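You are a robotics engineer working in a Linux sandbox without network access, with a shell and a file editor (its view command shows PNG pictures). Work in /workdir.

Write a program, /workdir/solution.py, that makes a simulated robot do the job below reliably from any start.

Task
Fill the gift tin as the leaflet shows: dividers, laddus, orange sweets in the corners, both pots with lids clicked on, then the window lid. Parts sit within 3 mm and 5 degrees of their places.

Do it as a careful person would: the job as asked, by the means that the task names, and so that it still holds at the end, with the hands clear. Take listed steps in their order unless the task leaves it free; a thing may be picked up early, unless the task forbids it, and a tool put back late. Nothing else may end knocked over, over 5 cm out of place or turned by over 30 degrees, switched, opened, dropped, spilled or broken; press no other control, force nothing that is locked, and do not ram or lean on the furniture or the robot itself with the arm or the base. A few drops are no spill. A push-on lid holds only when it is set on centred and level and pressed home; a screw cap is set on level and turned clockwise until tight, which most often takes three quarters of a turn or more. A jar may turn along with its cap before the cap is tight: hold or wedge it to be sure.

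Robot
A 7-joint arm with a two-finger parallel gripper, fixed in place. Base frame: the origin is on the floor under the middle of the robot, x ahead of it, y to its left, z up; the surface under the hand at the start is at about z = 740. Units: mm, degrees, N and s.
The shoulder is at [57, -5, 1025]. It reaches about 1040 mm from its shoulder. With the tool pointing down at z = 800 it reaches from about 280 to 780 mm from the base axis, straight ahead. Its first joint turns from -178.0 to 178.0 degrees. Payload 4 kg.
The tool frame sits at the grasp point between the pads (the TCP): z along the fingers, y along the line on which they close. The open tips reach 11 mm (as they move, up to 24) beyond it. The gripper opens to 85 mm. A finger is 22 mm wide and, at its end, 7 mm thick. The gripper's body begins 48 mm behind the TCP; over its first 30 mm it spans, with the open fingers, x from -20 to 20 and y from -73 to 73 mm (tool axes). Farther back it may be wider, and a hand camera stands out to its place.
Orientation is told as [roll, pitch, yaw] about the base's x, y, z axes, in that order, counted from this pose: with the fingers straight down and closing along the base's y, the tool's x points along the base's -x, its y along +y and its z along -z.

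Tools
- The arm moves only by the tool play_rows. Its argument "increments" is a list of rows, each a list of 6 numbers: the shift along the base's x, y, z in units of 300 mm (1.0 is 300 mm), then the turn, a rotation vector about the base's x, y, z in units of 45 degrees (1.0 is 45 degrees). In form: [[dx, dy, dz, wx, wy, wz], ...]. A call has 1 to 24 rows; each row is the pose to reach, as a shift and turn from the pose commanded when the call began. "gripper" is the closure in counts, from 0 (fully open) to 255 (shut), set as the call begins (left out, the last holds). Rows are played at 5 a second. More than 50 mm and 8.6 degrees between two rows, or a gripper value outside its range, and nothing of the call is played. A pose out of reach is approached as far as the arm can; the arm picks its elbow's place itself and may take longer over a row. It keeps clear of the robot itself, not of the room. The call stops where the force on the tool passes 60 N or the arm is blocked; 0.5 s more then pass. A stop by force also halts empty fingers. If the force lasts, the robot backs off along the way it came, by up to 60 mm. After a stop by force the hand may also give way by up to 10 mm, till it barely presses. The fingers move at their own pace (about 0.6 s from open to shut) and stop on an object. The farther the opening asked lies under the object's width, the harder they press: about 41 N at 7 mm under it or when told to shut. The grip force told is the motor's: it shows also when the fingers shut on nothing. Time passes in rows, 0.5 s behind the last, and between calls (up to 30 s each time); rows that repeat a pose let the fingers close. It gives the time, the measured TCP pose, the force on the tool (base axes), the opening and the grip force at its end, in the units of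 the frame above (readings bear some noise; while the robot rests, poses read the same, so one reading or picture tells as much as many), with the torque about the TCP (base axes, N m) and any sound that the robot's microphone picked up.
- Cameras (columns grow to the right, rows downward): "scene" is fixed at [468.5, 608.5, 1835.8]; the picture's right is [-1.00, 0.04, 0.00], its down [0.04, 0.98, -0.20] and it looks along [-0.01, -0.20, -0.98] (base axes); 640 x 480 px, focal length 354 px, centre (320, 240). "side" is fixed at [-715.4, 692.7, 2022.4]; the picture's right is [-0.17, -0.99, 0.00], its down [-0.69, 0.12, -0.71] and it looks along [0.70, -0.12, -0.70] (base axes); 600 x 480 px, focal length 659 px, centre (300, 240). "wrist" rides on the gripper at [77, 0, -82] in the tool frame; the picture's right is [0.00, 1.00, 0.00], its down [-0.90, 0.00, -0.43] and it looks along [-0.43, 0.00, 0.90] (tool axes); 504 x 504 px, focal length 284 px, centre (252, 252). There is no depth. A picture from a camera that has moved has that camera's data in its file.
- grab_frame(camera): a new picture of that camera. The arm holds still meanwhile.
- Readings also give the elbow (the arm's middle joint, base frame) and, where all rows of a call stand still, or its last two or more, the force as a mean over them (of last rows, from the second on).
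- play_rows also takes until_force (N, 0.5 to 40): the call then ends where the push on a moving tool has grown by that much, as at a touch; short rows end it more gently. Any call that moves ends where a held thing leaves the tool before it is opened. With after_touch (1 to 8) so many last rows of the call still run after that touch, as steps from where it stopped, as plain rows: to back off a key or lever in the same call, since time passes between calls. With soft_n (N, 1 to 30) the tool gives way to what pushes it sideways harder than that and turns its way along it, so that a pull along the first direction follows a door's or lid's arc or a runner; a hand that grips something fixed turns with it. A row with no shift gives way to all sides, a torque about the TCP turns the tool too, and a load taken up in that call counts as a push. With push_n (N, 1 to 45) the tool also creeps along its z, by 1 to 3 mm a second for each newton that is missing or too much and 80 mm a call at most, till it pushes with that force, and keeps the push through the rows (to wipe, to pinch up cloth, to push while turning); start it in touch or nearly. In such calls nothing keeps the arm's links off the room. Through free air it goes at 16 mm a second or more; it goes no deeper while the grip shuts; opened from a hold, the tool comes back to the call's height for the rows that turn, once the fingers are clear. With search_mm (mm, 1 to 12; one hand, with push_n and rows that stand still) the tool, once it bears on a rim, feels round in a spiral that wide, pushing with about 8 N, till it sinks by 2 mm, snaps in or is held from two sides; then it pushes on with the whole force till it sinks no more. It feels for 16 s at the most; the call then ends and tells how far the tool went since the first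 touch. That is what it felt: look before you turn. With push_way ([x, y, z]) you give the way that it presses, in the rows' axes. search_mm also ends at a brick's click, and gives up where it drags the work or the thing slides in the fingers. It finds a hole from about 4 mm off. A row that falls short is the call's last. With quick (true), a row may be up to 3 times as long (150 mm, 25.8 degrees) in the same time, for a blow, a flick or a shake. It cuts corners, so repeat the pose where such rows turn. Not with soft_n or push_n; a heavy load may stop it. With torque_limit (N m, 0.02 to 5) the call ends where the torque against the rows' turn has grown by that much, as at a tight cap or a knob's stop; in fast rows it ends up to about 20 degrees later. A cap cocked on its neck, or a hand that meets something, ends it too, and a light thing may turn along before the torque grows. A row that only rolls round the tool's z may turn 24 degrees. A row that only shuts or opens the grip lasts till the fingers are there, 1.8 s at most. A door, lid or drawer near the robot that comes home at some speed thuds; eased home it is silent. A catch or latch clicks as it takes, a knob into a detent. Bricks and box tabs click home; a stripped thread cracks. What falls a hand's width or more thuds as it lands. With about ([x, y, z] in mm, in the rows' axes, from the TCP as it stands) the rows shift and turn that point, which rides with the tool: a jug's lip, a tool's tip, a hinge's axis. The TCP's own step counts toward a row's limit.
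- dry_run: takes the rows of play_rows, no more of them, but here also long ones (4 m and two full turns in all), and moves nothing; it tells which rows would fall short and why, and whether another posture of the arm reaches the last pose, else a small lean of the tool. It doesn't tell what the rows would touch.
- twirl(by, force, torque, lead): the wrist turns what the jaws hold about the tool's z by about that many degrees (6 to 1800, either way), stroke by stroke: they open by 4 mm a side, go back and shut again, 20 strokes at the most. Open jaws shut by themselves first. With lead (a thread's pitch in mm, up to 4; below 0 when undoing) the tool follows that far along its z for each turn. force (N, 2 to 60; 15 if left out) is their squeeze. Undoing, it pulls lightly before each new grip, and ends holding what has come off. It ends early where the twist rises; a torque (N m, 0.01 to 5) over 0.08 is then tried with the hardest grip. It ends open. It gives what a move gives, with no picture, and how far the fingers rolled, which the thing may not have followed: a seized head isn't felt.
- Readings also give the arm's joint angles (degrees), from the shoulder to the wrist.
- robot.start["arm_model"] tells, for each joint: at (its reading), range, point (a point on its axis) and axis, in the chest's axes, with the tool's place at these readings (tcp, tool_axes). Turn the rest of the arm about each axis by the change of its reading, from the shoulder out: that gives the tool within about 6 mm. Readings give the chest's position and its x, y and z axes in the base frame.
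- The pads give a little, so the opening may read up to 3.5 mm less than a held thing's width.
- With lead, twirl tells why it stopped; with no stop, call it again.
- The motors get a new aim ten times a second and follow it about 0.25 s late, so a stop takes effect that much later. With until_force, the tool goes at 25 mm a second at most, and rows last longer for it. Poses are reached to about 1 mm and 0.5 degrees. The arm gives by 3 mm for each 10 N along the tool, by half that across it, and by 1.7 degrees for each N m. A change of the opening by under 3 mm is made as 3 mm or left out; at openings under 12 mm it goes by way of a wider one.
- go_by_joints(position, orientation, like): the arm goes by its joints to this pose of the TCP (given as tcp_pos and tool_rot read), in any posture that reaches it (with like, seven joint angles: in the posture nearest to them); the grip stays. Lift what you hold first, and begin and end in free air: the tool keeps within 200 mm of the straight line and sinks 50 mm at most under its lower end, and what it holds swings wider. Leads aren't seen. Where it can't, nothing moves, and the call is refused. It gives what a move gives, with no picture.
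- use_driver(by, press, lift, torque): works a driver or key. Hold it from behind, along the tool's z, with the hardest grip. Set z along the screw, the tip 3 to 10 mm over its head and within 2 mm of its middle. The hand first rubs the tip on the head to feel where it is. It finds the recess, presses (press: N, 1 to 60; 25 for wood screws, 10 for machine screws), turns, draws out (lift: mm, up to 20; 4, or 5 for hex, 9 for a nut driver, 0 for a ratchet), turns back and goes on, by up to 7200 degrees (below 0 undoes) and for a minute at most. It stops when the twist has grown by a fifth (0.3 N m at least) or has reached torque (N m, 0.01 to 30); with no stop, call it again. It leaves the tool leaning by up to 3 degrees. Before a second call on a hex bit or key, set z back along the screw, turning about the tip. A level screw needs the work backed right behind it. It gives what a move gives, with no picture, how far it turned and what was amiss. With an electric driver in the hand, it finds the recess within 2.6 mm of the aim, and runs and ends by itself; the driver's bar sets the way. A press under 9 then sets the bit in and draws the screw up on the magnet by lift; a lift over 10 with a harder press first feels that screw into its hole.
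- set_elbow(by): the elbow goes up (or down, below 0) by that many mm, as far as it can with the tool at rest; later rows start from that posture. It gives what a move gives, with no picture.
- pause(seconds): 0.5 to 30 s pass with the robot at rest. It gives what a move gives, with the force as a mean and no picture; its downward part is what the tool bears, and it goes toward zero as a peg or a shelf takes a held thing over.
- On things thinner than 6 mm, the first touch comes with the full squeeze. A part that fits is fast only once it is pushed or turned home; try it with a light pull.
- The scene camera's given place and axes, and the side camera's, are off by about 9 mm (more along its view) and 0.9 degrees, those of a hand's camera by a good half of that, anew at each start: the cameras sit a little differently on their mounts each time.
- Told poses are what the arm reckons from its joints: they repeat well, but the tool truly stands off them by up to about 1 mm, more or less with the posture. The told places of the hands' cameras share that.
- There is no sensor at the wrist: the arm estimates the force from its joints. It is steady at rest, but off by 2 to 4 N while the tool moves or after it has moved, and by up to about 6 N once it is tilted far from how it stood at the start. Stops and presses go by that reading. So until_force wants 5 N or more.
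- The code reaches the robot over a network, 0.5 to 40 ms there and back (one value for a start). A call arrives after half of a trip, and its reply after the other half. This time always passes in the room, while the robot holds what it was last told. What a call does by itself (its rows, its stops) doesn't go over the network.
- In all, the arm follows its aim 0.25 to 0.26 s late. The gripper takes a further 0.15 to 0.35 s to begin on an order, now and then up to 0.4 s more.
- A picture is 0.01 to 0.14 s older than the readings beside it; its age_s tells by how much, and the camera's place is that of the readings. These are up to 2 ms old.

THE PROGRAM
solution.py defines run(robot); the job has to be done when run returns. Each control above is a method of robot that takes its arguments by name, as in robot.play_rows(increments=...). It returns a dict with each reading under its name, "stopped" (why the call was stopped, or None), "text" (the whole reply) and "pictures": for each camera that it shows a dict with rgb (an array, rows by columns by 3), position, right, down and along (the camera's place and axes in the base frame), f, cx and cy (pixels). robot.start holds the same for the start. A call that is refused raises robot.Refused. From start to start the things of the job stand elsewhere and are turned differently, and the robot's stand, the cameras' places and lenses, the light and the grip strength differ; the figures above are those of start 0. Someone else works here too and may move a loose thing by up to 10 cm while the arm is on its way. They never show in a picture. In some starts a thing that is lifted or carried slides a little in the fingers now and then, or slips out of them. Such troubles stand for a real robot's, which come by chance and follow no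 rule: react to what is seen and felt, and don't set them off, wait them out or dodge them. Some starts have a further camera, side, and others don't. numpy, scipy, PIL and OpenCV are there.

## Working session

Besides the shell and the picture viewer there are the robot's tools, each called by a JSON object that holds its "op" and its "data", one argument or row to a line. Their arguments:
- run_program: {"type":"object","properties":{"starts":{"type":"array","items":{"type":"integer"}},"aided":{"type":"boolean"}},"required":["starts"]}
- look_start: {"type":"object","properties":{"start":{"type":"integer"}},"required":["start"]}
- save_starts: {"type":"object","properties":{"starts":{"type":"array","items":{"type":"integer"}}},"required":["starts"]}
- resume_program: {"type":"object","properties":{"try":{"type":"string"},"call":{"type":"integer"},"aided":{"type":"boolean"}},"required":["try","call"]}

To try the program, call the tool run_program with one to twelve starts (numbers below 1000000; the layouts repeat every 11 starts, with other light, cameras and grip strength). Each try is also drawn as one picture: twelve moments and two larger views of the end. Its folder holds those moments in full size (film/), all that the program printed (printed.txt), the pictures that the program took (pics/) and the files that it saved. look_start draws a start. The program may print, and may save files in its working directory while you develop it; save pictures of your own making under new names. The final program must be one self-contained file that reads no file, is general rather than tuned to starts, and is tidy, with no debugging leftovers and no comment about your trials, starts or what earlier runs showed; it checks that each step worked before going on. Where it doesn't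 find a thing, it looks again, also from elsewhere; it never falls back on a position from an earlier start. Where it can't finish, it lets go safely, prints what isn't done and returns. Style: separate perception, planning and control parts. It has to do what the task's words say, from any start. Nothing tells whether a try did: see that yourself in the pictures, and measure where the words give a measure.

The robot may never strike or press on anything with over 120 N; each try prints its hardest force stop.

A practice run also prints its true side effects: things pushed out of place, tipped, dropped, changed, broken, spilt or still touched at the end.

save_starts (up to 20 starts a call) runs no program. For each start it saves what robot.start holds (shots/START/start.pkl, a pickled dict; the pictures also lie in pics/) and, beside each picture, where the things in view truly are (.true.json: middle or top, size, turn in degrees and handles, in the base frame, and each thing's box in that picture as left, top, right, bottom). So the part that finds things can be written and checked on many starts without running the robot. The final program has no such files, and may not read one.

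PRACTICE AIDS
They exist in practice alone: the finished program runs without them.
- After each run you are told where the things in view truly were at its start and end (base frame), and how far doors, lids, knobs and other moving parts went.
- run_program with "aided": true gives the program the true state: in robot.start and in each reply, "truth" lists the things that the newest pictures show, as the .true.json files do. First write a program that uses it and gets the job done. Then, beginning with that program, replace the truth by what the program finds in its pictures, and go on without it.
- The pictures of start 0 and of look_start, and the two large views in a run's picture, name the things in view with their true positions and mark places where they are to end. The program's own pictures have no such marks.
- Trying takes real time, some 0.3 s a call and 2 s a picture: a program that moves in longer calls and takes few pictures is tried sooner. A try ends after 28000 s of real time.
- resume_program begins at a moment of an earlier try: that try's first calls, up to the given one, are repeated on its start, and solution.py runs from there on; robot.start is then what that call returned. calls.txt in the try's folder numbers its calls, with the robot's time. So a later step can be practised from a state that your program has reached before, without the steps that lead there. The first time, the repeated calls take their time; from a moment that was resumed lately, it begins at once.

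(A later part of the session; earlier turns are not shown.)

```bash
cd /workdir; wc -l src/*; cat src/00_header* src/10_geometry* src/20_parts* src/21_view*
```

```text
   15 src/00_header.py
   89 src/10_geometry.py
   40 src/20_parts.py
  216 src/21_view.py
  156 src/22_outlines.py
   62 src/23_finders.py
  165 src/24_measuring.py
  158 src/25_strays.py
  152 src/30_planning.py
  148 src/31_grips.py
  106 src/32_rescue.py
  106 src/40_control.py
  260 src/50_bench.py
  388 src/60_packer.py
 2061 total
"""Fills the gift tin as its leaflet shows, with a 7-joint arm, a parallel gripper and cameras.

Lengths are in mm, angles in degrees and forces in N; poses are 4 x 4 matrices in the base frame.
"""

import itertools
import re
from dataclasses import dataclass, replace
from functools import cache, cached_property, partial

import cv2
import numpy as np
from scipy.optimize import least_squares
from scipy.spatial.transform import Rotation

# ----------------------------------------------------------------------------------------------
# Geometry
# ----------------------------------------------------------------------------------------------

X_AXIS, Y_AXIS, UP = np.eye(3)
TOOL_DOWN = np.diag([-1.0, 1.0, -1.0])


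def turn(axis, degrees):
    return Rotation.from_euler(axis, degrees, degrees=True).as_matrix()


def frame(position=(0, 0, 0), rotation=None):
    """A 4 x 4 pose."""
    pose = np.eye(4)
    pose[:3, 3] = position
    if rotation is not None:
        pose[:3, :3] = rotation
    return pose


def level(x, y, z, yaw=0.0):
    """The pose of a thing that stands upright."""
    return frame((x, y, z), turn("z", yaw))


def nudge(vector):
    """A pose from a shift (mm) and a rotation vector (degrees)."""
    return frame(vector[:3], Rotation.from_rotvec(vector[3:6], degrees=True).as_matrix())


def inverse(pose):
    return frame(-pose[:3, :3].T @ pose[:3, 3], pose[:3, :3].T)


def apply(pose, points):
    return np.asarray(points, float) @ pose[:3, :3].T + pose[:3, 3]


def shifted(pose, by):
    return frame(pose[:3, 3] + by, pose[:3, :3])


def raised(pose, height):
    return shifted(pose, UP * height)


def offset(start, goal):
    """Shift and rotation vector, in base axes, that lead from one pose to another."""
    spin = Rotation.from_matrix(goal[:3, :3] @ start[:3, :3].T).as_rotvec(degrees=True)
    return np.r_[goal[:3, 3] - start[:3, 3], spin]


def moved(pose, way):
    """The pose after a shift and a turn, both in base axes."""
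    return frame(pose[:3, 3] + way[:3], nudge(way)[:3, :3] @ pose[:3, :3])


def wrap(angle, period=360.0):
    return (angle + period / 2) % period - period / 2


def bearing_of(vector):
    return np.degrees(np.arctan2(vector[1], vector[0]))


def yaw_of(pose):
    """Heading of a thing or of the tool, read from its y axis."""
    return wrap(bearing_of(pose[:3, 1]) - 90)


def tilt_of(pose):
    return np.degrees(np.arccos(np.clip(pose[2, 2], -1, 1)))


def apart(a, b):
    """Horizontal distance of two poses."""
    return np.linalg.norm(a[:2, 3] - b[:2, 3])


def unit(vectors):
    vectors = np.asarray(vectors, float)
    return vectors / np.maximum(np.linalg.norm(vectors, axis=-1, keepdims=True), 1e-9)


def box_corners(xs, ys, zs):
    return np.array(list(itertools.product(xs, ys, zs)), float)


# ----------------------------------------------------------------------------------------------
# Sizes of the gripper and of the parts
# ----------------------------------------------------------------------------------------------

OPEN_GAP = 85.2
CAMERA_MOUNT = frame((76.9, 0, -81.5), turn("y", -25.5) @ turn("z", 90))

# A thing's frame stands in the middle of its foot, x along its length. Pairs are half sizes.
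TABLE_HEIGHT = 740.0
TIN_INSIDE, TIN_OUTSIDE, RIM_HEIGHT, TIN_FLOOR, CELL_PITCH = (102.0, 76.55), (104.95, 79.5), 32.8, 9.6, 51.0
FRAME_HALF, FRAME_HEIGHT = (124.64, 99.15), 12.2
RACK_HALF, RACK_HEIGHT, RACK_FLOOR, RACK_SLOTS = (50.2, 65.9), 18.8, 12.0, (-54, -27, 0, 27, 54)
LID_HALF, LID_HEIGHT, WINDOW_HALF, RIBBON_HALF = (109.57, 83.98), 36.6, (88.39, 62.74), 7.17
BOW_HALF, BOW_TOP, KNOB_TOP = (45.0, 9.0), 43.5, 55.0
LEAFLET_HALF, LEAFLET_DEPTH, LEAFLET_HEIGHT = 210.0, 150.0, 257.0
LEAFLET_FACE = box_corners((-LEAFLET_HALF, LEAFLET_HALF), (0, 1), [0]) @ [X_AXIS, (0, LEAFLET_DEPTH, LEAFLET_HEIGHT), UP]
DIVIDER_THICKNESS, DIVIDER_HEIGHT, TRAY_FLOOR = 3.0, 20.0, 4.0


def lies_in(tin, pose):
    return bool(np.all(np.abs((inverse(tin) @ pose)[:2, 3]) < TIN_OUTSIDE))


def tip_reach(gap):
    """How far the finger tips stand beyond the TCP at this opening."""
    return float(np.interp(gap, (8.4, 25.1, 45.2, 65.4, OPEN_GAP), (24.2, 23.8, 21.7, 17.7, 11.2)))


def gripper_solids(gap):
    """Convex pieces, in the tool frame, that together enclose the fingers and the palm."""
    tip, solids = tip_reach(gap), [box_corners((-38, 20), (-38, 38), (-78, -49))]
    for side in (-1, 1):
        solids.append(box_corners((-11, 11), side * (gap / 2 + np.array([0, 7.0])), (tip - 38, tip)))
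        knuckle = box_corners((-14, 14), side * (gap / 2 + np.array([1, 21.0])), [tip - 36])
        back = box_corners((-8, 8), side * (gap / 2 + np.array([7, 11.0])), [tip - 6])
        root = box_corners((-19, 19), side * np.array([8.0, 50 + gap / 4]), [-72])
        solids += [np.vstack([back, knuckle]), np.vstack([knuckle, root])]
    return solids


# ----------------------------------------------------------------------------------------------
# Perception: pictures and edge fitting
# ----------------------------------------------------------------------------------------------

TABLE_COLOUR = np.array([80.0, 118.0, 114.0])

# Hue, saturation and value ranges, once the picture is balanced on the table top.
COLOURS = {
    "table": ((158, 200), (0.17, 1), (0.08, 9)),
    "green": ((100, 158), (0.36, 1), (0.06, 9)),
    "red": ((-25, 12), (0.5, 1), (0.1, 9)),
    "gold": ((33, 58), (0.56, 1), (0.15, 9)),
    "orange": ((13, 35), (0.52, 1), (0.3, 9)),
    "brown": ((5, 36), (0.2, 0.68), (0.1, 0.5)),
    "cream": ((34, 78), (0.13, 0.45), (0.27, 9)),
    "ivory": ((25, 100), (0.04, 0.26), (0.35, 9)),
    "powder": ((33, 48), (0.4, 0.62), (0.4, 9)),
    "warm": ((10, 78), (0.13, 1), (0.12, 9)),
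    "cocoa": ((-10, 23), (0.28, 0.8), (0.06, 0.6)),
    "grey": ((-60, 300), (0, 0.22), (0.15, 9)),
    "white": ((-60, 300), (0, 0.14), (0.45, 9)),
}


def colour_gains(rgb):
    """Channel gains that give the table top its usual colour; None if it isn't in the picture."""
    hue, sat, val = cv2.split(cv2.cvtColor(np.float32(rgb) / 255, cv2.COLOR_RGB2HSV))
    table = (hue > 140) & (hue < 200) & (sat > 0.17) & (val > 0.22)
    return TABLE_COLOUR / np.median(rgb[table], axis=0) if table.mean() > 0.02 else None


class View:
    """A colour-balanced picture and its camera. A wrist view also knows the tool and its gap."""

    def __init__(self, picture, camera, gains, tool=None, gap=None):
        self.rgb = np.float32(picture["rgb"] * gains)
        self.focal = picture["f"]
        self.centre = np.array([picture["cx"], picture["cy"]]) - 0.5
        self.size = np.array(self.rgb.shape[1::-1])
        self.camera, self.tool, self.gap = camera, tool, gap
        self._masks = {}

    def pixels(self, in_camera):
        return in_camera[..., :2] / np.maximum(in_camera[..., 2:], 5.0) * self.focal + self.centre

    def project(self, points):
        return self.pixels(apply(inverse(self.camera), points))

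    def on_plane(self, pixels, height):
        """Where the rays through these pixels meet a level plane."""
        flat = (np.asarray(pixels, float) - self.centre) / self.focal
        rays = np.c_[flat, np.ones(len(flat))] @ self.camera[:3, :3].T
        run = (height - self.camera[2, 3]) / np.minimum(rays[:, 2], -0.02)
        return self.camera[:3, 3] + rays * run[:, None]

    @staticmethod
    def sample(image, pixels):
        """Interpolated values at a two-dimensional array of pixels."""
        return cv2.remap(image, np.float32(pixels), None, cv2.INTER_LINEAR)

    @cached_property
    def hsv(self):
        smooth = cv2.GaussianBlur(self.rgb, (0, 0), 0.7)
        hue, sat, val = cv2.split(cv2.cvtColor(smooth / 255, cv2.COLOR_RGB2HSV))
        return np.where(hue > 300, hue - 360, hue), sat, val

    def mask(self, colour):
        """1 where the picture has that colour."""
        if colour not in self._masks:
            within = [(c >= low) & (c <= high) for c, (low, high) in zip(self.hsv, COLOURS[colour])]
            self._masks[colour] = np.float32(np.all(within, axis=0))
        return self._masks[colour]

    def cover(self, solids):
        """1 where any of these convex solids, given by their corners, lies in the picture."""
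        covered = np.zeros(self.rgb.shape[:2], np.uint8)
        for corners in solids:
            pixels = np.clip(self.project(corners), -5000, 5000)
            cv2.fillConvexPoly(covered, cv2.convexHull(np.int32(np.round(pixels))), 1)
        return covered

    @cached_property
    def clear(self):
        """1 where things may show: past the gripper, or for a fixed camera on the table top."""
        if self.tool is not None:
            covered = self.cover([apply(self.tool, corners) for corners in gripper_solids(self.gap)])
            return np.float32(1 - cv2.dilate(covered, np.ones((5, 5), np.uint8)))
        table = cv2.morphologyEx(np.uint8(self.mask("table")), cv2.MORPH_OPEN, np.ones((5, 5), np.uint8))
        patches = cv2.findContours(table, cv2.RETR_EXTERNAL, cv2.CHAIN_APPROX_SIMPLE)[0]
        top = np.zeros(table.shape, np.float32)
        if patches:
            cv2.fillConvexPoly(top, cv2.convexHull(max(patches, key=cv2.contourArea)), 1)
        return top

    def hide(self, corners):
        """Leaves a convex solid out of what the picture is taken to show."""
        self.clear = self.clear * (1 - cv2.dilate(self.cover([corners]), np.ones((5, 5), np.uint8)))

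    def lay(self, pose, edges):
        """Pixels and outward normals of the edges of a thing with this pose in the camera."""
        at = self.pixels(apply(pose, edges[:, :3]))
        along = unit(self.pixels(apply(pose, edges[:, :3] + 0.1 * edges[:, 3:6])) - at)
        outward = self.pixels(apply(pose, edges[:, :3] + 0.1 * edges[:, 6:9])) - at
        normals = np.c_[along[:, 1], -along[:, 0]]
        return at, normals * np.where((normals * outward).sum(1) < 0, -1, 1)[:, None]

    def shows(self, pixels, clear, margin=3):
        inside = np.all((pixels > margin) & (pixels < self.size - 1 - margin), axis=-1)
        column, row = np.moveaxis(np.clip(np.round(pixels), 0, self.size - 1).astype(int), -1, 0)
        return inside if clear is None else inside & (clear[row, column] > 0.5)

    def trace(self, at, normals, contrast, reach, inside=None):
        """Finds each edge along its normal; gives the pixels and the heights of the steps.

        With a colour for the inside, any step that leaves this colour counts, whatever its contrast.
        """
        steps = np.arange(-reach - 1.5, reach + 1.6, 0.5)
        across = at[:, None] + normals[:, None] * steps[None, :, None]
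        along = np.c_[-normals[:, 1], normals[:, 0]][:, None]
        colour = np.mean([self.sample(self.rgb, across + along * s) for s in (-1, 0, 1)], axis=0)
        drop = (colour[:, :-4] + colour[:, 1:-3] - colour[:, 3:-1] - colour[:, 4:]) / 2
        if inside is None:
            slope = np.einsum("nkc,nc->nk", drop, contrast)
        else:
            within = self.sample(self.mask(inside), across[:, 2:-2] - 3 * normals[:, None])
            slope = np.linalg.norm(drop, axis=2) * cv2.blur(within, (3, 1))
        steps = steps[3:-3]
        before, here, after = slope[:, :-2], slope[:, 1:-1], slope[:, 2:]
        peaks = np.where((here >= before) & (here >= after), here, 0)
        best = np.argmax(peaks * np.exp(-0.5 * (steps / reach) ** 2), axis=1)
        a, b, c, height = (v[np.arange(len(at)), best] for v in (before, here, after, peaks))
        fine = 0.25 * (a - c) / np.minimum(a - 2 * b + c, -1e-6)
        return at + normals * (steps[best] + np.clip(fine, -0.5, 0.5))[:, None], height


@dataclass
class Sighting:
    """A model seen in one view: parameters give its pose in the camera, the eye its edges."""

    view: View
    outline: object
    in_camera: object
    clear: object = None
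    inside: str = None

    def edges(self, x):
        """The pose, the edges that the picture can show, their pixels and their normals."""
        pose = self.in_camera(x)
        edges = self.outline(inverse(pose)[:3, 3])
        at, normals = self.view.lay(pose, edges)
        seen = self.view.shows(at, self.clear) & (apply(pose, edges[:, :3])[:, 2] > 20)
        return pose, edges[seen], at[seen], normals[seen]


@dataclass
class Fit:
    """Fitted parameters, and how many of the model's visible edge points bear them out."""

    x: np.ndarray
    hits: int
    visible: int

    @property
    def share(self):
        return self.hits / max(self.visible, 1)


def fit_edges(sightings, x, spread, reaches=(6, 3, 2), least_step=7.0):
    """Moves the models onto the pictures' edges; spread is how far each parameter may stray."""
    x = origin = np.array(x, float)
    hits = visible = 0
    for reach in reaches:
        matches, visible = [], 0
        for sighting in sightings:
            _, edges, at, normals = sighting.edges(x)
            if len(edges):
                found, step = sighting.view.trace(at, normals, edges[:, 9:], reach, sighting.inside)
                good = step > least_step
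                matches.append((sighting, edges[good, :3], found[good], normals[good]))
                visible += len(edges)

        def misses(x):
            gaps = [((s.view.pixels(apply(s.in_camera(x), points)) - found) * normals).sum(1)
                    for s, points, found, normals in matches]
            return np.concatenate(gaps + [np.zeros(0)])

        def cost(x):
            scale = 0.2 * reach
            gaps = misses(x)
            tamed = np.sign(gaps) * scale * np.sqrt(np.log1p((gaps / scale) ** 2))
            return np.r_[tamed, 0.5 * (x - origin) / spread]

        x = least_squares(cost, x, max_nfev=20, ftol=1e-5).x
        hits = int((np.abs(misses(x)) < 1.0).sum())
    return Fit(x, hits, visible)


def search_edges(sighting, x, spans, width=2.0, full_step=30.0):
    """The point of a parameter grid around x at which the model's edges meet most contrast."""
    pose, edges, _, normals = sighting.edges(x)
    if not len(edges):
        return np.array(x, float)
    view = sighting.view
    grid = np.array(x, float) + np.array(list(itertools.product(*spans)), float)
    poses = np.array([sighting.in_camera(point) for point in grid])
    at = view.pixels(np.einsum("gij,nj->gni", poses[:, :3, :3], edges[:, :3]) + poses[:, None, :3, 3])
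    smooth = cv2.GaussianBlur(view.rgb, (0, 0), width / 2)
    drop = view.sample(smooth, at - normals * width) - view.sample(smooth, at + normals * width)
    step = np.clip(np.einsum("gnc,nc->gn", drop, edges[:, 9:]), -full_step / 2, full_step)
    return grid[np.argmax((step * view.shows(at, sighting.clear, width + 1)).sum(1))]


def span(reach, step):
    return np.arange(-reach, reach + step / 2, step)
```

```bash
cd /workdir; cat src/22_outlines* src/23_finders*
```

```text
# ----------------------------------------------------------------------------------------------
# Perception: outlines. An outline gives, for an eye in the thing's own frame, rows of
# point (3), tangent (3), outward direction (3) and the colour contrast across the edge (3).
# ----------------------------------------------------------------------------------------------

DARKER, BRIGHTER = (-0.3, -0.6, -0.6), (0.6, 0.6, 0.3)
WARMER, REDDER, YELLOWER = (0.9, -0.3, -0.5), (0.8, -0.8, 0.0), (0.2, 0.7, -0.9)
CREAMIER, GREENER, PALER = (0.8, 0.3, -1.0), (-1.0, 1.3, -0.5), (0.1, 0.2, 0.7)


def edge_rows(points, tangents, outward, contrast):
    return np.hstack(np.broadcast_arrays(points, tangents, outward, contrast)).astype(float)


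def line(start, end, outward, contrast, count):
    points = np.linspace(start, end, count)
    return edge_rows(points, unit(points[-1] - points[0]), outward, contrast)


def circle(radius, height, count=48):
    angles = np.arange(count) * 2 * np.pi / count
    return np.c_[radius * np.cos(angles), radius * np.sin(angles), np.broadcast_to(height, count)]


def ring(radius, height, contrast):
    outward = circle(1, 0)
    return edge_rows(circle(radius, height), np.cross(UP, outward), outward, contrast)


def lathe(profile):
    """Points on a round body with this list of (radius, height)."""
    return np.vstack([circle(radius, height) for radius, height in profile])


def silhouette(points, contrast, eye):
    """The edges of a convex body as the eye sees it."""
    sight = unit(points.mean(0) - eye)
    first = unit(np.cross(sight, Y_AXIS if abs(sight[1]) < 0.9 else X_AXIS))
    outward = circle(1, 0)[:, :2] @ np.array([first, np.cross(sight, first)])
    rays = (points - eye) / ((points - eye) @ sight)[:, None]
    farthest = points[np.argmax(outward @ rays.T, axis=1)]
    return edge_rows(farthest, np.cross(sight, outward), outward, contrast)


def rectangle(half, height, contrast, count=20, inward=False):
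    """The four sides of a level rectangle."""
    sides = []
    for axis, sign in itertools.product((0, 1), (1, -1)):
        normal, along = np.eye(3)[axis] * sign, np.eye(3)[1 - axis] * (half[1 - axis] - 6)
        middle = normal * half[axis] + UP * height
        sides.append(line(middle - along, middle + along, -normal if inward else normal, contrast, count))
    return np.vstack(sides)


def facing(edges, eye):
    """How far the eye lies on the outward side of each edge."""
    return ((eye - edges[:, :3]) * edges[:, 6:9]).sum(1)


def block(half, height, contrast, eye):
    """The silhouette of a box that stands on the table."""
    edges = rectangle(half, height, contrast)
    edges[facing(edges, eye) > 0, 2] = 0
    return edges


def gripper_outline(eye):
    """The pads and the palm of the open gripper, as the hand camera sees them."""
    edges = []
    for s in (1, -1):
        edges += [
            line((-11.59, s * 42.93, -23), (-11.59, s * 42.93, 5), -X_AXIS, DARKER, 14),
            line((-6, s * 42.93, 11.58), (7, s * 42.93, 11.58), UP, DARKER, 8),
            line((11, s * 45.43, 7.5), (11, s * 48.43, 7.5), UP, DARKER, 5),
            line((11, s * 48.98, 4), (11, s * 48.98, 8.5), s * Y_AXIS, DARKER, 3),
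            line((-11, s * 44.13, -26.38), (-11, s * 45.93, -26.38), -UP, DARKER, 3),
            line((10.02, s * 9.5, -48.55), (10.02, s * 14.5, -48.55), UP, DARKER, 6),
            line((10.02, s * 1.5, -50.26), (10.02, s * 7, -48.77), UP, DARKER, 6),
            line((10.02, s * 15.42, -49.55), (10.02, s * 15.42, -51.05), s * Y_AXIS, DARKER, 3),
        ]
    return np.vstack(edges)


TIN_INNER_RIM = rectangle(TIN_INSIDE, RIM_HEIGHT, BRIGHTER, 24, inward=True)
TIN_OUTER_RIM = rectangle(TIN_OUTSIDE, RIM_HEIGHT, YELLOWER, 24)
FRAME_TOP = rectangle(FRAME_HALF, FRAME_HEIGHT, WARMER, 24)


def rim_outline(eye):
    return np.vstack([TIN_INNER_RIM[facing(TIN_INNER_RIM, eye) > 15], TIN_OUTER_RIM])


def tin_outline(eye):
    """The tin's rim and the wooden frame in which it stands with a little play."""
    beyond = -facing(FRAME_TOP, eye)
    return np.vstack([rim_outline(eye), FRAME_TOP[(beyond > 5) & (beyond < 0.9 * (eye[2] - FRAME_HEIGHT))]])


def rack_outline(eye):
    return block(RACK_HALF, RACK_HEIGHT, WARMER, eye)


def window_lid_outline(eye):
    ribbon = [line((s * RIBBON_HALF, t * 22, LID_HEIGHT + 1), (s * RIBBON_HALF, t * 58, LID_HEIGHT + 1),
                   s * X_AXIS, YELLOWER, 6) for s in (1, -1) for t in (1, -1)]
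    return np.vstack([block(LID_HALF, LID_HEIGHT, REDDER, eye),
                      rectangle(WINDOW_HALF, LID_HEIGHT, REDDER, inward=True)] + ribbon)


def divider_outline(half, contrast, eye):
    """The top face of a divider."""
    side, top = DIVIDER_THICKNESS / 2, DIVIDER_HEIGHT
    edges = []
    for s in (1, -1):
        edges += [line((2 - half, s * side, top), (half - 2, s * side, top), s * Y_AXIS, contrast, 40),
                  line((s * half, -0.5, top), (s * half, 0.5, top), s * X_AXIS, contrast, 4)]
    return np.vstack(edges)


def pot_outline(eye):
    """The rim of an open pot, and the powder where the rim doesn't hide its edge."""
    inner = ring(16.45, 32, CREAMIER)
    inner[facing(inner, eye) < 0, 2] = 29.5
    return np.vstack([inner, ring(18.25, 32, BRIGHTER)])


LADDU_BODY = lathe([(18.3 * np.cos(a), 18.4 + 18.3 * np.sin(a)) for a in np.radians(range(-40, 61, 10))])
ORANGE_BODY = lathe([(17.95, 12.6), (17.95, 28.1), (13, 33)])
POT_LID_BODY = lathe([(20.8, 0), (20.8, 8.56)])


@dataclass(frozen=True)
class Kind:
    """A kind of thing: how it looks, its half sizes, and the height at which it shows its colour."""

    name: str
    colour: str
    outline: object
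    half: tuple
    height: float
    shows_at: float
    is_round: bool = False


TIN = Kind("tin", "gold", tin_outline, FRAME_HALF, RIM_HEIGHT, 20)
RACK = Kind("rack", "brown", rack_outline, RACK_HALF, RACK_HEIGHT, RACK_HEIGHT)
LEAFLET = Kind("leaflet", "white", None, (LEAFLET_HALF, 0), LEAFLET_HEIGHT, 0)
WINDOW_LID = Kind("window lid", "red", window_lid_outline, LID_HALF, KNOB_TOP, LID_HEIGHT)
LONG_DIVIDER = Kind("long divider", "ivory", partial(divider_outline, 101.5, PALER), (101.5, 1.5), 20, 20)
SHORT_DIVIDER = Kind("short divider", "green", partial(divider_outline, 76.0, GREENER), (76.0, 1.5), 20, 20)
POT = Kind("pot", "powder", pot_outline, (20, 20), 32, 30, True)
POT_LID = Kind("pot lid", "green", partial(silhouette, POT_LID_BODY, GREENER), (20.8, 20.8), 8.6, 6, True)
LADDU = Kind("laddu", "cream", partial(silhouette, LADDU_BODY, CREAMIER), (19, 19), 38, 20, True)
ORANGE = Kind("orange sweet", "orange", partial(silhouette, ORANGE_BODY, REDDER), (19, 19), 37, 24, True)
SWEETS, DIVIDERS = (LADDU, ORANGE), (LONG_DIVIDER, SHORT_DIVIDER)
ROUND_KINDS = (POT, POT_LID) + SWEETS
# ----------------------------------------------------------------------------------------------
# Perception: rough finding. A picture's colours are laid flat on a level plane and compared with
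# a pattern: a list of (colour, weight, region), with regions given in the thing's own frame.
# ----------------------------------------------------------------------------------------------

def box(half_x, half_y, middle_y=0.0):
    return lambda x, y: (np.abs(x) <= half_x) & (np.abs(y - middle_y) <= half_y)


def disc(radius):
    return lambda x, y: np.hypot(x, y) <= radius


def between(inner, outer):
    return lambda x, y: outer(x, y) & ~inner(x, y)


def round_pattern(colour, inner, outer):
    return [(colour, 1, disc(inner)), (colour, -1, between(disc(outer), disc(outer + 6)))]


PATTERNS = {
    TIN: [("gold", 1, box(102, 77)), ("gold", -1, between(box(110, 85), box(135, 110))),
          ("table", -1, box(122, 97))],
    RACK: [("brown", 1.2, box(*RACK_HALF)), ("brown", -1.2, between(box(54, 70), box(72, 84))),
           ("table", -0.5, box(*RACK_HALF))],
    LEAFLET: [("white", 0.7, box(LEAFLET_HALF, 10, 10)), ("table", 0.3, box(LEAFLET_HALF, 12, -15)),
              ("white", -0.7, box(LEAFLET_HALF, 12, -15)), ("red", 0.8, box(160, 20, 45)),
              ("white", -0.3, between(box(LEAFLET_HALF + 5, 10, 10), box(LEAFLET_HALF + 45, 10, 10)))],
    WINDOW_LID: [("red", 1, between(box(*WINDOW_HALF), box(*LID_HALF))), ("red", -0.5, box(80, 55)),
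                 ("red", -0.5, between(box(114, 88), box(130, 104))), ("gold", 0.3, box(6, 80))],
    POT: round_pattern("powder", 15, 18),
    POT_LID: round_pattern("green", 19, 24),
    LADDU: round_pattern("cream", 17, 21),
    ORANGE: round_pattern("orange", 17, 22),
}


def spot(kind, view, middle, reach, foot, least=0.45, pattern=None, masks=None):
    """Rough poses, the best first, of things of this kind within reach of a place."""
    pattern = pattern or PATTERNS[kind]
    masks = masks or {colour: view.mask(colour) * view.clear for colour, _, _ in pattern}
    step = 1.5 if kind.is_round else 3.0 if reach < 400 else 4.0
    ticks, own = span(reach, step), span(step * round((np.hypot(*kind.half) + 50) / step), step)
    x, y = np.meshgrid(middle[0] + ticks, middle[1] + ticks)
    pixels = view.project(np.dstack([x, y, np.full_like(x, foot + kind.shows_at)]))
    flat = {colour: view.sample(masks[colour], pixels) for colour, _, _ in pattern}
    yaws = [0] if kind.is_round else np.arange(0, 360 if kind is LEAFLET else 180, 4)
    best, best_yaw = np.full(x.shape, -np.inf), np.zeros(x.shape)
    for yaw in yaws:
        u, v = np.moveaxis(np.dstack(np.meshgrid(own, own)) @ turn("z", yaw)[:2, :2], -1, 0)
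        kernels = dict.fromkeys(flat, 0)
        for colour, weight, region in pattern:
            kernels[colour] = kernels[colour] + weight * region(u, v) / region(u, v).sum()
        score = sum(cv2.filter2D(flat[c], -1, kernels[c], borderType=cv2.BORDER_CONSTANT) for c in flat)
        best, best_yaw = np.maximum(best, score), np.where(score > best, yaw, best_yaw)
    poses = []
    while best.max() > least and len(poses) < 20:
        peak = np.unravel_index(np.argmax(best), best.shape)
        poses.append(level(x[peak], y[peak], foot, best_yaw[peak]))
        best[np.hypot(x - x[peak], y - y[peak]) < 1.6 * kind.half[0]] = -np.inf
    return poses
```

```bash
cd /workdir; cat src/24_measuring* src/25_strays*
```

```text
# ----------------------------------------------------------------------------------------------
# Perception: measuring. A spread tells how far a pose may be off, along and about its own axes.
# ----------------------------------------------------------------------------------------------

FIXED = 0.01


def sightings_of(outline, views, rough, inside=None):
    return [Sighting(view, outline, lambda x, near=inverse(view.camera) @ rough: near @ nudge(x), view.clear, inside)
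            for view in views]


def refine(outline, views, rough, spread, reaches=(6, 3, 2), search=None, inside=None):
    """The pose near a rough one that the pictures show, and the fit that backs it."""
    sightings = sightings_of(outline, views, rough, inside)
    x = np.zeros(6) if search is None else search_edges(sightings[-1], np.zeros(6), search)
    fit = fit_edges(sightings, x, np.array(spread, float), reaches)
    return rough @ nudge(fit.x), fit


def gripper_sighting(view):
    return Sighting(view, gripper_outline, lambda x: inverse(CAMERA_MOUNT @ nudge(x[:6])))


def mount_from_gripper(view):
    """How the hand camera sits off its mount, from a picture of the open gripper."""
    sighting = gripper_sighting(view)
    x = search_edges(sighting, np.zeros(6), [span(16, 2), span(16, 2), span(18, 3), [0], [0], [0]])
    return fit_edges([sighting], x, np.array([20, 20, 20, 0.5, 0.5, 0.5]))


def mount_and_tin(views, mount_error, tin):
    """The camera's error and the tin's pose, fitted together to pictures from several sides."""
    def tin_at(x):
        return tin @ level(*x[6:])

    def tin_in_camera(view, x):
        return inverse(view.tool @ CAMERA_MOUNT @ nudge(x[:6])) @ tin_at(x)

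    sightings = [gripper_sighting(view) for view in views]
    sightings += [Sighting(view, tin_outline, partial(tin_in_camera, view), view.clear) for view in views]
    fit = fit_edges(sightings, np.r_[mount_error, np.zeros(4)], np.array([3, 3, 3, 1, 1, 1, 5, 5, 5, 3]), (5, 3, 2))
    return fit.x[:6], tin_at(fit.x), fit


def colour_share(view, colour, points):
    """The share of these points, of those in plain sight, that has this colour."""
    pixels = view.project(points)
    pixels = pixels[view.shows(pixels, view.clear)]
    return float(view.sample(view.mask(colour), pixels[None]).mean()) if len(pixels) else 0.0


SWATCHES = {
    LONG_DIVIDER: np.linspace((-90, 0, DIVIDER_HEIGHT), (90, 0, DIVIDER_HEIGHT), 40),
    SHORT_DIVIDER: np.linspace((-70, 0, DIVIDER_HEIGHT), (70, 0, DIVIDER_HEIGHT), 40),
    POT: circle(9, 30), POT_LID: circle(14, 8.6), LADDU: circle(15, 29), ORANGE: circle(15, 30),
    WINDOW_LID: rectangle((99, 73), LID_HEIGHT, 0 * UP)[:, :3],
}


def standing(kind, rise=FIXED):
    """The spread of an upright part whose height may be off by rise."""
    return 5 + rise, 5 + rise, rise, FIXED, FIXED, FIXED if kind.is_round else 2


# How a part may be off in its place: a divider's ends are guided, but it may not be quite down.
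SEATED = {WINDOW_LID: (5, 5, 5, 2, 2, 2), **dict.fromkeys(DIVIDERS, (1, FIXED, 6, FIXED, 3, FIXED)),
          **dict.fromkeys(ROUND_KINDS, standing(POT))}


def confirm(kind, view, rough, spread=None, reaches=(7, 3, 2)):
    """The pose of a part that shows near a rough pose, or None."""
    found, best = None, 0.8
    for inside in (None, kind.colour) if kind in SWEETS else (None,):
        pose, fit = refine(kind.outline, [view], rough, spread or standing(kind), reaches, inside=inside)
        coloured = colour_share(view, kind.colour, apply(pose, SWATCHES[kind]))
        if fit.hits >= 18 and fit.share > 0.45 and coloured > 0.15 and fit.share + coloured > best:
            found, best = pose, fit.share + coloured
    return found


def along_sight(view, kind, pose, foot):
    """The pose, moved along the line of sight till its foot is at that height."""
    middle = view.project(raised(pose, kind.shows_at)[None, :3, 3])
    return level(*view.on_plane(middle, foot + kind.shows_at)[0, :2], foot, yaw_of(pose))


def find_round(kind, view, middle, reach, table, tin):
    """Poses of the round parts of a kind that stand within reach of a place."""
    poses = []
    for rough in spot(kind, view, middle, reach, table + TRAY_FLOOR):
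        pose = confirm(kind, view, rough, standing(kind, 15), (9, 5, 3, 2))
        if pose is None:
            continue
        if lies_in(tin, pose):
            foot = tin[2, 3] + TIN_FLOOR
        elif colour_share(view, "table", apply(pose, circle(36, 0))) > 0.3:
            foot = table
        else:
            foot = table + TRAY_FLOOR
        if abs(pose[2, 3] - foot) < 6:
            pose = confirm(kind, view, along_sight(view, kind, pose, foot), reaches=(3, 2))
        if pose is not None and table - 3 < pose[2, 3] < table + 50:
            poses.append(pose)
    return poses


def find_box(kind, view, middle, reach, table):
    """The pose of the tin, the rack or the window lid within reach of a place, or None."""
    for rough in spot(kind, view, middle, reach, table, 0.35)[:2]:
        pose, fit = refine(kind.outline, [view], rough, (9, 9, FIXED, FIXED, FIXED, 3), (8, 4, 2),
                           [span(6, 1.5), span(6, 1.5), [0], [0], [0], span(3, 1)])
        if fit.hits > 40 and fit.share > 0.6:
            return pose
    return None


def find_dividers(view, rack):
    """The kinds and poses of the dividers that stand in the rack."""
    found = []
    for slot in (rack @ level(0, y, RACK_FLOOR) for y in RACK_SLOTS):
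        shares = [colour_share(view, kind.colour, apply(slot, SWATCHES[kind])) for kind in DIVIDERS]
        if max(shares) > 0.25:
            found.append((DIVIDERS[int(np.argmax(shares))], slot))
    return found


def row_direction(poses):
    """The direction of the long rows of things that stand in a grid."""
    places = np.array([pose[0, 3] + 1j * pose[1, 3] for pose in poses])
    steps = (places[:, None] - places).ravel()
    steps = steps[(np.abs(steps) > 45) & (np.abs(steps) < 80)]
    angle = np.angle(np.sum(steps ** 4)) / 4
    laid = places * np.exp(-1j * angle)
    return np.degrees(angle) + (0 if laid.real.std() > laid.imag.std() else 90)


class Eyes:
    """The cameras, with their colour balance and the hand camera's true place."""

    def __init__(self, robot, arm):
        self.robot, self.arm = robot, arm
        self.mount_error = np.zeros(6)
        self.gains = {}
        self.fixed_cameras = [name for name in ("scene", "side") if name in robot.start["pictures"]]

    def _grab(self, name):
        picture = self.robot.grab_frame(camera=name)["pictures"][name]
        gains = colour_gains(picture["rgb"])
        self.gains[name] = self.gains.get(name, np.ones(3)) if gains is None else gains
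        return picture

    def fixed(self, name="scene"):
        picture = self._grab(name)
        axes = np.c_[picture["right"], picture["down"], picture["along"]]
        return View(picture, frame(picture["position"], axes), self.gains[name])

    def wrist(self):
        self.arm.rest()
        picture = self._grab("wrist")
        return View(picture, self.arm.pose @ self.mount, self.gains["wrist"], self.arm.pose, self.arm.gap)

    @property
    def mount(self):
        return CAMERA_MOUNT @ nudge(self.mount_error)
# ----------------------------------------------------------------------------------------------
# Perception: parts that have fallen and may lie any way round. Their coloured surfaces are laid
# over several pictures, in many poses, and the pose that covers its colours best is kept.
# ----------------------------------------------------------------------------------------------

@dataclass
class Skin:
    """Patches of one colour on a part: their middles, and their normals scaled by their areas."""

    colour: str
    points: np.ndarray
    normals: np.ndarray
    reward: float = 1.0  # less for a colour that other things have too


def round_skin(colour, profile, reward=1.0, step=4.0):
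    """A surface of revolution; its list of (radius, height) runs from the bottom up."""
    points, normals = [], []
    for start, end in itertools.pairwise(np.array(profile, float)):
        rings = int(np.linalg.norm(end - start) / step) + 1
        wider, higher = (end - start) / rings
        for radius, height in start + np.outer(np.arange(rings) + 0.5, (wider, higher)):
            count = int(2 * np.pi * radius / step) + 3
            points.append(circle(radius, height, count))
            normals.append(circle(higher, -wider, count) * 2 * np.pi * radius / count)
    return Skin(colour, np.vstack(points), np.vstack(normals), reward)


def box_skin(colour, half, height, steps, hole=(0, 0)):
    """The faces of a box, less a hole that runs through its top and bottom."""
    size = np.array([2 * half[0], 2 * half[1], height])
    counts = np.ceil(size / steps)
    ticks = [((np.arange(n) + 0.5) / n - 0.5) * length for n, length in zip(counts, size)]
    points, normals = [], []
    for axis, sign in itertools.product(range(3), (1, -1)):
        face = box_corners(*[[sign * size[i] / 2] if i == axis else ticks[i] for i in range(3)])
        face = face[np.any(np.abs(face[:, :2]) >= hole, axis=1)]
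        points.append(face + UP * height / 2)
        normals.append(np.tile(sign * np.eye(3)[axis] * np.prod(np.delete(size / counts, axis)), (len(face), 1)))
    return Skin(colour, np.vstack(points), np.vstack(normals))


CUP = [(0, 0), (14, 0), (18.8, 12.6)]
SKINS = {
    LONG_DIVIDER: [box_skin("grey", LONG_DIVIDER.half, DIVIDER_HEIGHT, (9, 1.5, 3))],
    SHORT_DIVIDER: [box_skin("green", SHORT_DIVIDER.half, DIVIDER_HEIGHT, (7, 1.5, 3))],
    POT: [round_skin("powder", [(16.5, 31), (0, 31)]), round_skin("grey", [(0, 0), (20, 0), (20, 23), (18, 32)], 0.5)],
    POT_LID: [round_skin("green", [(0, 0), (20.8, 0), (20.8, 8.6), (0, 8.6)], step=3)],
    LADDU: [round_skin("cream", [(17.4, 12.6), (18.3, 18.4), (17.2, 24.7), (14, 30.2), (9.2, 34.2)]),
            round_skin("cocoa", CUP, 0.6), round_skin("warm", [(9.2, 34.2), (5, 37), (0, 38)])],
    ORANGE: [round_skin("orange", [(18, 12.6), (18, 28.1), (13, 33)]),
             round_skin("grey", CUP, 0.6), round_skin("warm", [(13, 33), (0, 35)])],
    WINDOW_LID: [box_skin("red", LID_HALF, LID_HEIGHT, (12, 12, 9), WINDOW_HALF)],
}
NOTCHES = {LONG_DIVIDER: box_corners((-CELL_PITCH, 0, CELL_PITCH), [0], (13, 15, 17)),
           SHORT_DIVIDER: box_corners((-CELL_PITCH / 2, CELL_PITCH / 2), [0], (3, 5, 7))}


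def middle_of(kind, pose):
    return apply(pose, UP * (LID_HEIGHT if kind is WINDOW_LID else kind.height) / 2)


def hull_of(kind):
    return np.vstack([skin.points for skin in SKINS[kind]])


def colour_signs(view, kind, known):
    """For each colour of a kind: above 0 where the view has it, -1 where not, 0 on known things that have it."""
    signs = {}
    for skin in SKINS[kind]:
        solids = [apply(pose, own.points) for other, pose in known for own in SKINS[other] if own.colour == skin.colour]
        explained = cv2.dilate(view.cover(solids), np.ones((5, 5), np.uint8))
        signs[skin.colour] = ((1 + skin.reward) * view.mask(skin.colour) - 1) * view.clear * (1 - explained)
    return signs


def spot_strays(kind, view, middle, reach, table, known):
    """Rough poses, the best first, at which the view has colours of this kind that nothing known explains."""
    masks = {colour: np.float32(signs > 0) for colour, signs in list(colour_signs(view, kind, known).items())[:2]}
    if kind in DIVIDERS:
        length = kind.half[0]
        patterns = [[(colour, 1, box(length - 5, 5)), (colour, -1, between(box(length, 14), box(length, 24)))]
                    for colour in masks]
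    else:
        patterns = [round_pattern(colour, 12, 24) for colour in masks] if kind.is_round else [PATTERNS[kind][:3]]
    return [pose for pattern in patterns
            for pose in spot(kind, view, middle, reach, table, 0.4 if kind.is_round else 0.2, pattern, masks)[:3]]


def cover_scores(kind, view, signs, rotations, middles):
    """For each pose, the part's area in the picture that has the right colour, less the area that hasn't."""
    scores, to_camera = 0, inverse(view.camera)
    turned = np.float32(np.swapaxes(to_camera[:3, :3] @ rotations, 1, 2))
    for skin in SKINS[kind]:
        points = np.float32(skin.points - middle_of(kind, np.eye(4))) @ turned
        points += np.float32(apply(to_camera, middles))[:, None]
        toward = -np.einsum("gni,gni->gn", np.float32(skin.normals) @ turned, points)
        areas = np.maximum(toward, 0) * view.focal ** 2 / np.maximum(points[..., 2], 20) ** 3
        scores = scores + (areas * view.sample(signs[skin.colour], view.pixels(points))).sum(1)
    return scores


def cover_of(kind, views, signs, pose):
    return sum(cover_scores(kind, view, own, pose[None, :3, :3], middle_of(kind, pose)[None])[0]
               for view, own in zip(views, signs))


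def fit_skin(kind, views, signs, rough, count=2500, keep=50):
    """The pose near a rough one in which a part of this kind best covers its colours."""
    chance = np.random.default_rng(0)
    shifts = np.array([12.0, 7.0, 12.0] if kind in DIVIDERS else [8.0, 8.0, 12.0])
    spins = np.array([90.0] * 3 if kind.is_round else [90.0, 4.0, 2.0] if kind in DIVIDERS else [5.0, 5.0, 3.0])
    axes = turn("z", bearing_of(rough[:3, 0]))
    rotations, middles = rough[None, :3, :3], middle_of(kind, rough)[None]
    for narrowing in 0.62 ** np.arange(9):
        parents = np.arange(count) % len(middles)
        spread = narrowing * chance.normal(size=(2, count, 3)) * (np.arange(count) >= len(middles))[:, None]
        rotations = Rotation.from_rotvec(spread[0] * spins @ axes.T, degrees=True).as_matrix() @ rotations[parents]
        middles = middles[parents] + spread[1] * shifts @ axes.T
        scores = 0
        for view, own in zip(views, signs):
            lenient = {colour: cv2.GaussianBlur(sign + 0.4 * narrowing * np.abs(sign), (0, 0), 1 + 2.5 * narrowing)
                       for colour, sign in own.items()}
            scores = scores + cover_scores(kind, view, lenient, rotations, middles)
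        best = np.argsort(-scores)[:keep]
        rotations, middles = rotations[best], middles[best]
    return frame(middles[0], rotations[0]) @ frame(-middle_of(kind, np.eye(4)))


def turned_over(kind, pose):
    return pose @ frame(UP * kind.height, turn("x", 180))


def right_way_up(kind, views, pose):
    """Tells the two long edges of a divider apart by its notches, unless it still stands."""
    if abs(pose[2, 2]) > 0.7 or kind is POT_LID:
        return pose if pose[2, 2] > 0 else turned_over(kind, pose)
    guesses = [way @ level(along, 0, 0) for way in (pose, turned_over(kind, pose)) for along in span(4, 0.5)]
    colour = SKINS[kind][0].colour
    return min(guesses, key=lambda guess: sum(colour_share(view, colour, apply(guess, NOTCHES[kind])) for view in views)
               + 0.02 * np.linalg.norm(middle_of(kind, guess) - middle_of(kind, pose)))


def measure_stray(kind, views, rough, known, table):
    """The pose of a part near a rough one and whether it lies tumbled; None if it doesn't show."""
    signs = [colour_signs(view, kind, known) for view in views]
    pose = fit_skin(kind, views, signs, rough)
    cover = cover_of(kind, views, signs, pose)
    if cover <= 0.25 * cover_of(kind, views, [dict.fromkeys(signs[0], view.clear) for view in views], pose):
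        return None
    if kind in DIVIDERS + (POT_LID,):
        pose = right_way_up(kind, views, pose)
    upright = level(*middle_of(kind, pose) - middle_of(kind, np.eye(4)), bearing_of(pose[:3, 0]))
    upright, fit = refine(kind.outline, views, upright, standing(kind, 3), (7, 3, 2))
    as_good = kind.is_round and upright[2, 3] < table + 12 and cover_of(kind, views, signs, upright) > 0.87 * cover
    if fit.share > 0.55 and (tilt_of(pose) < 16 or as_good):
        return level(*upright[:3, 3], yaw_of(upright)), False
    return pose, True
```

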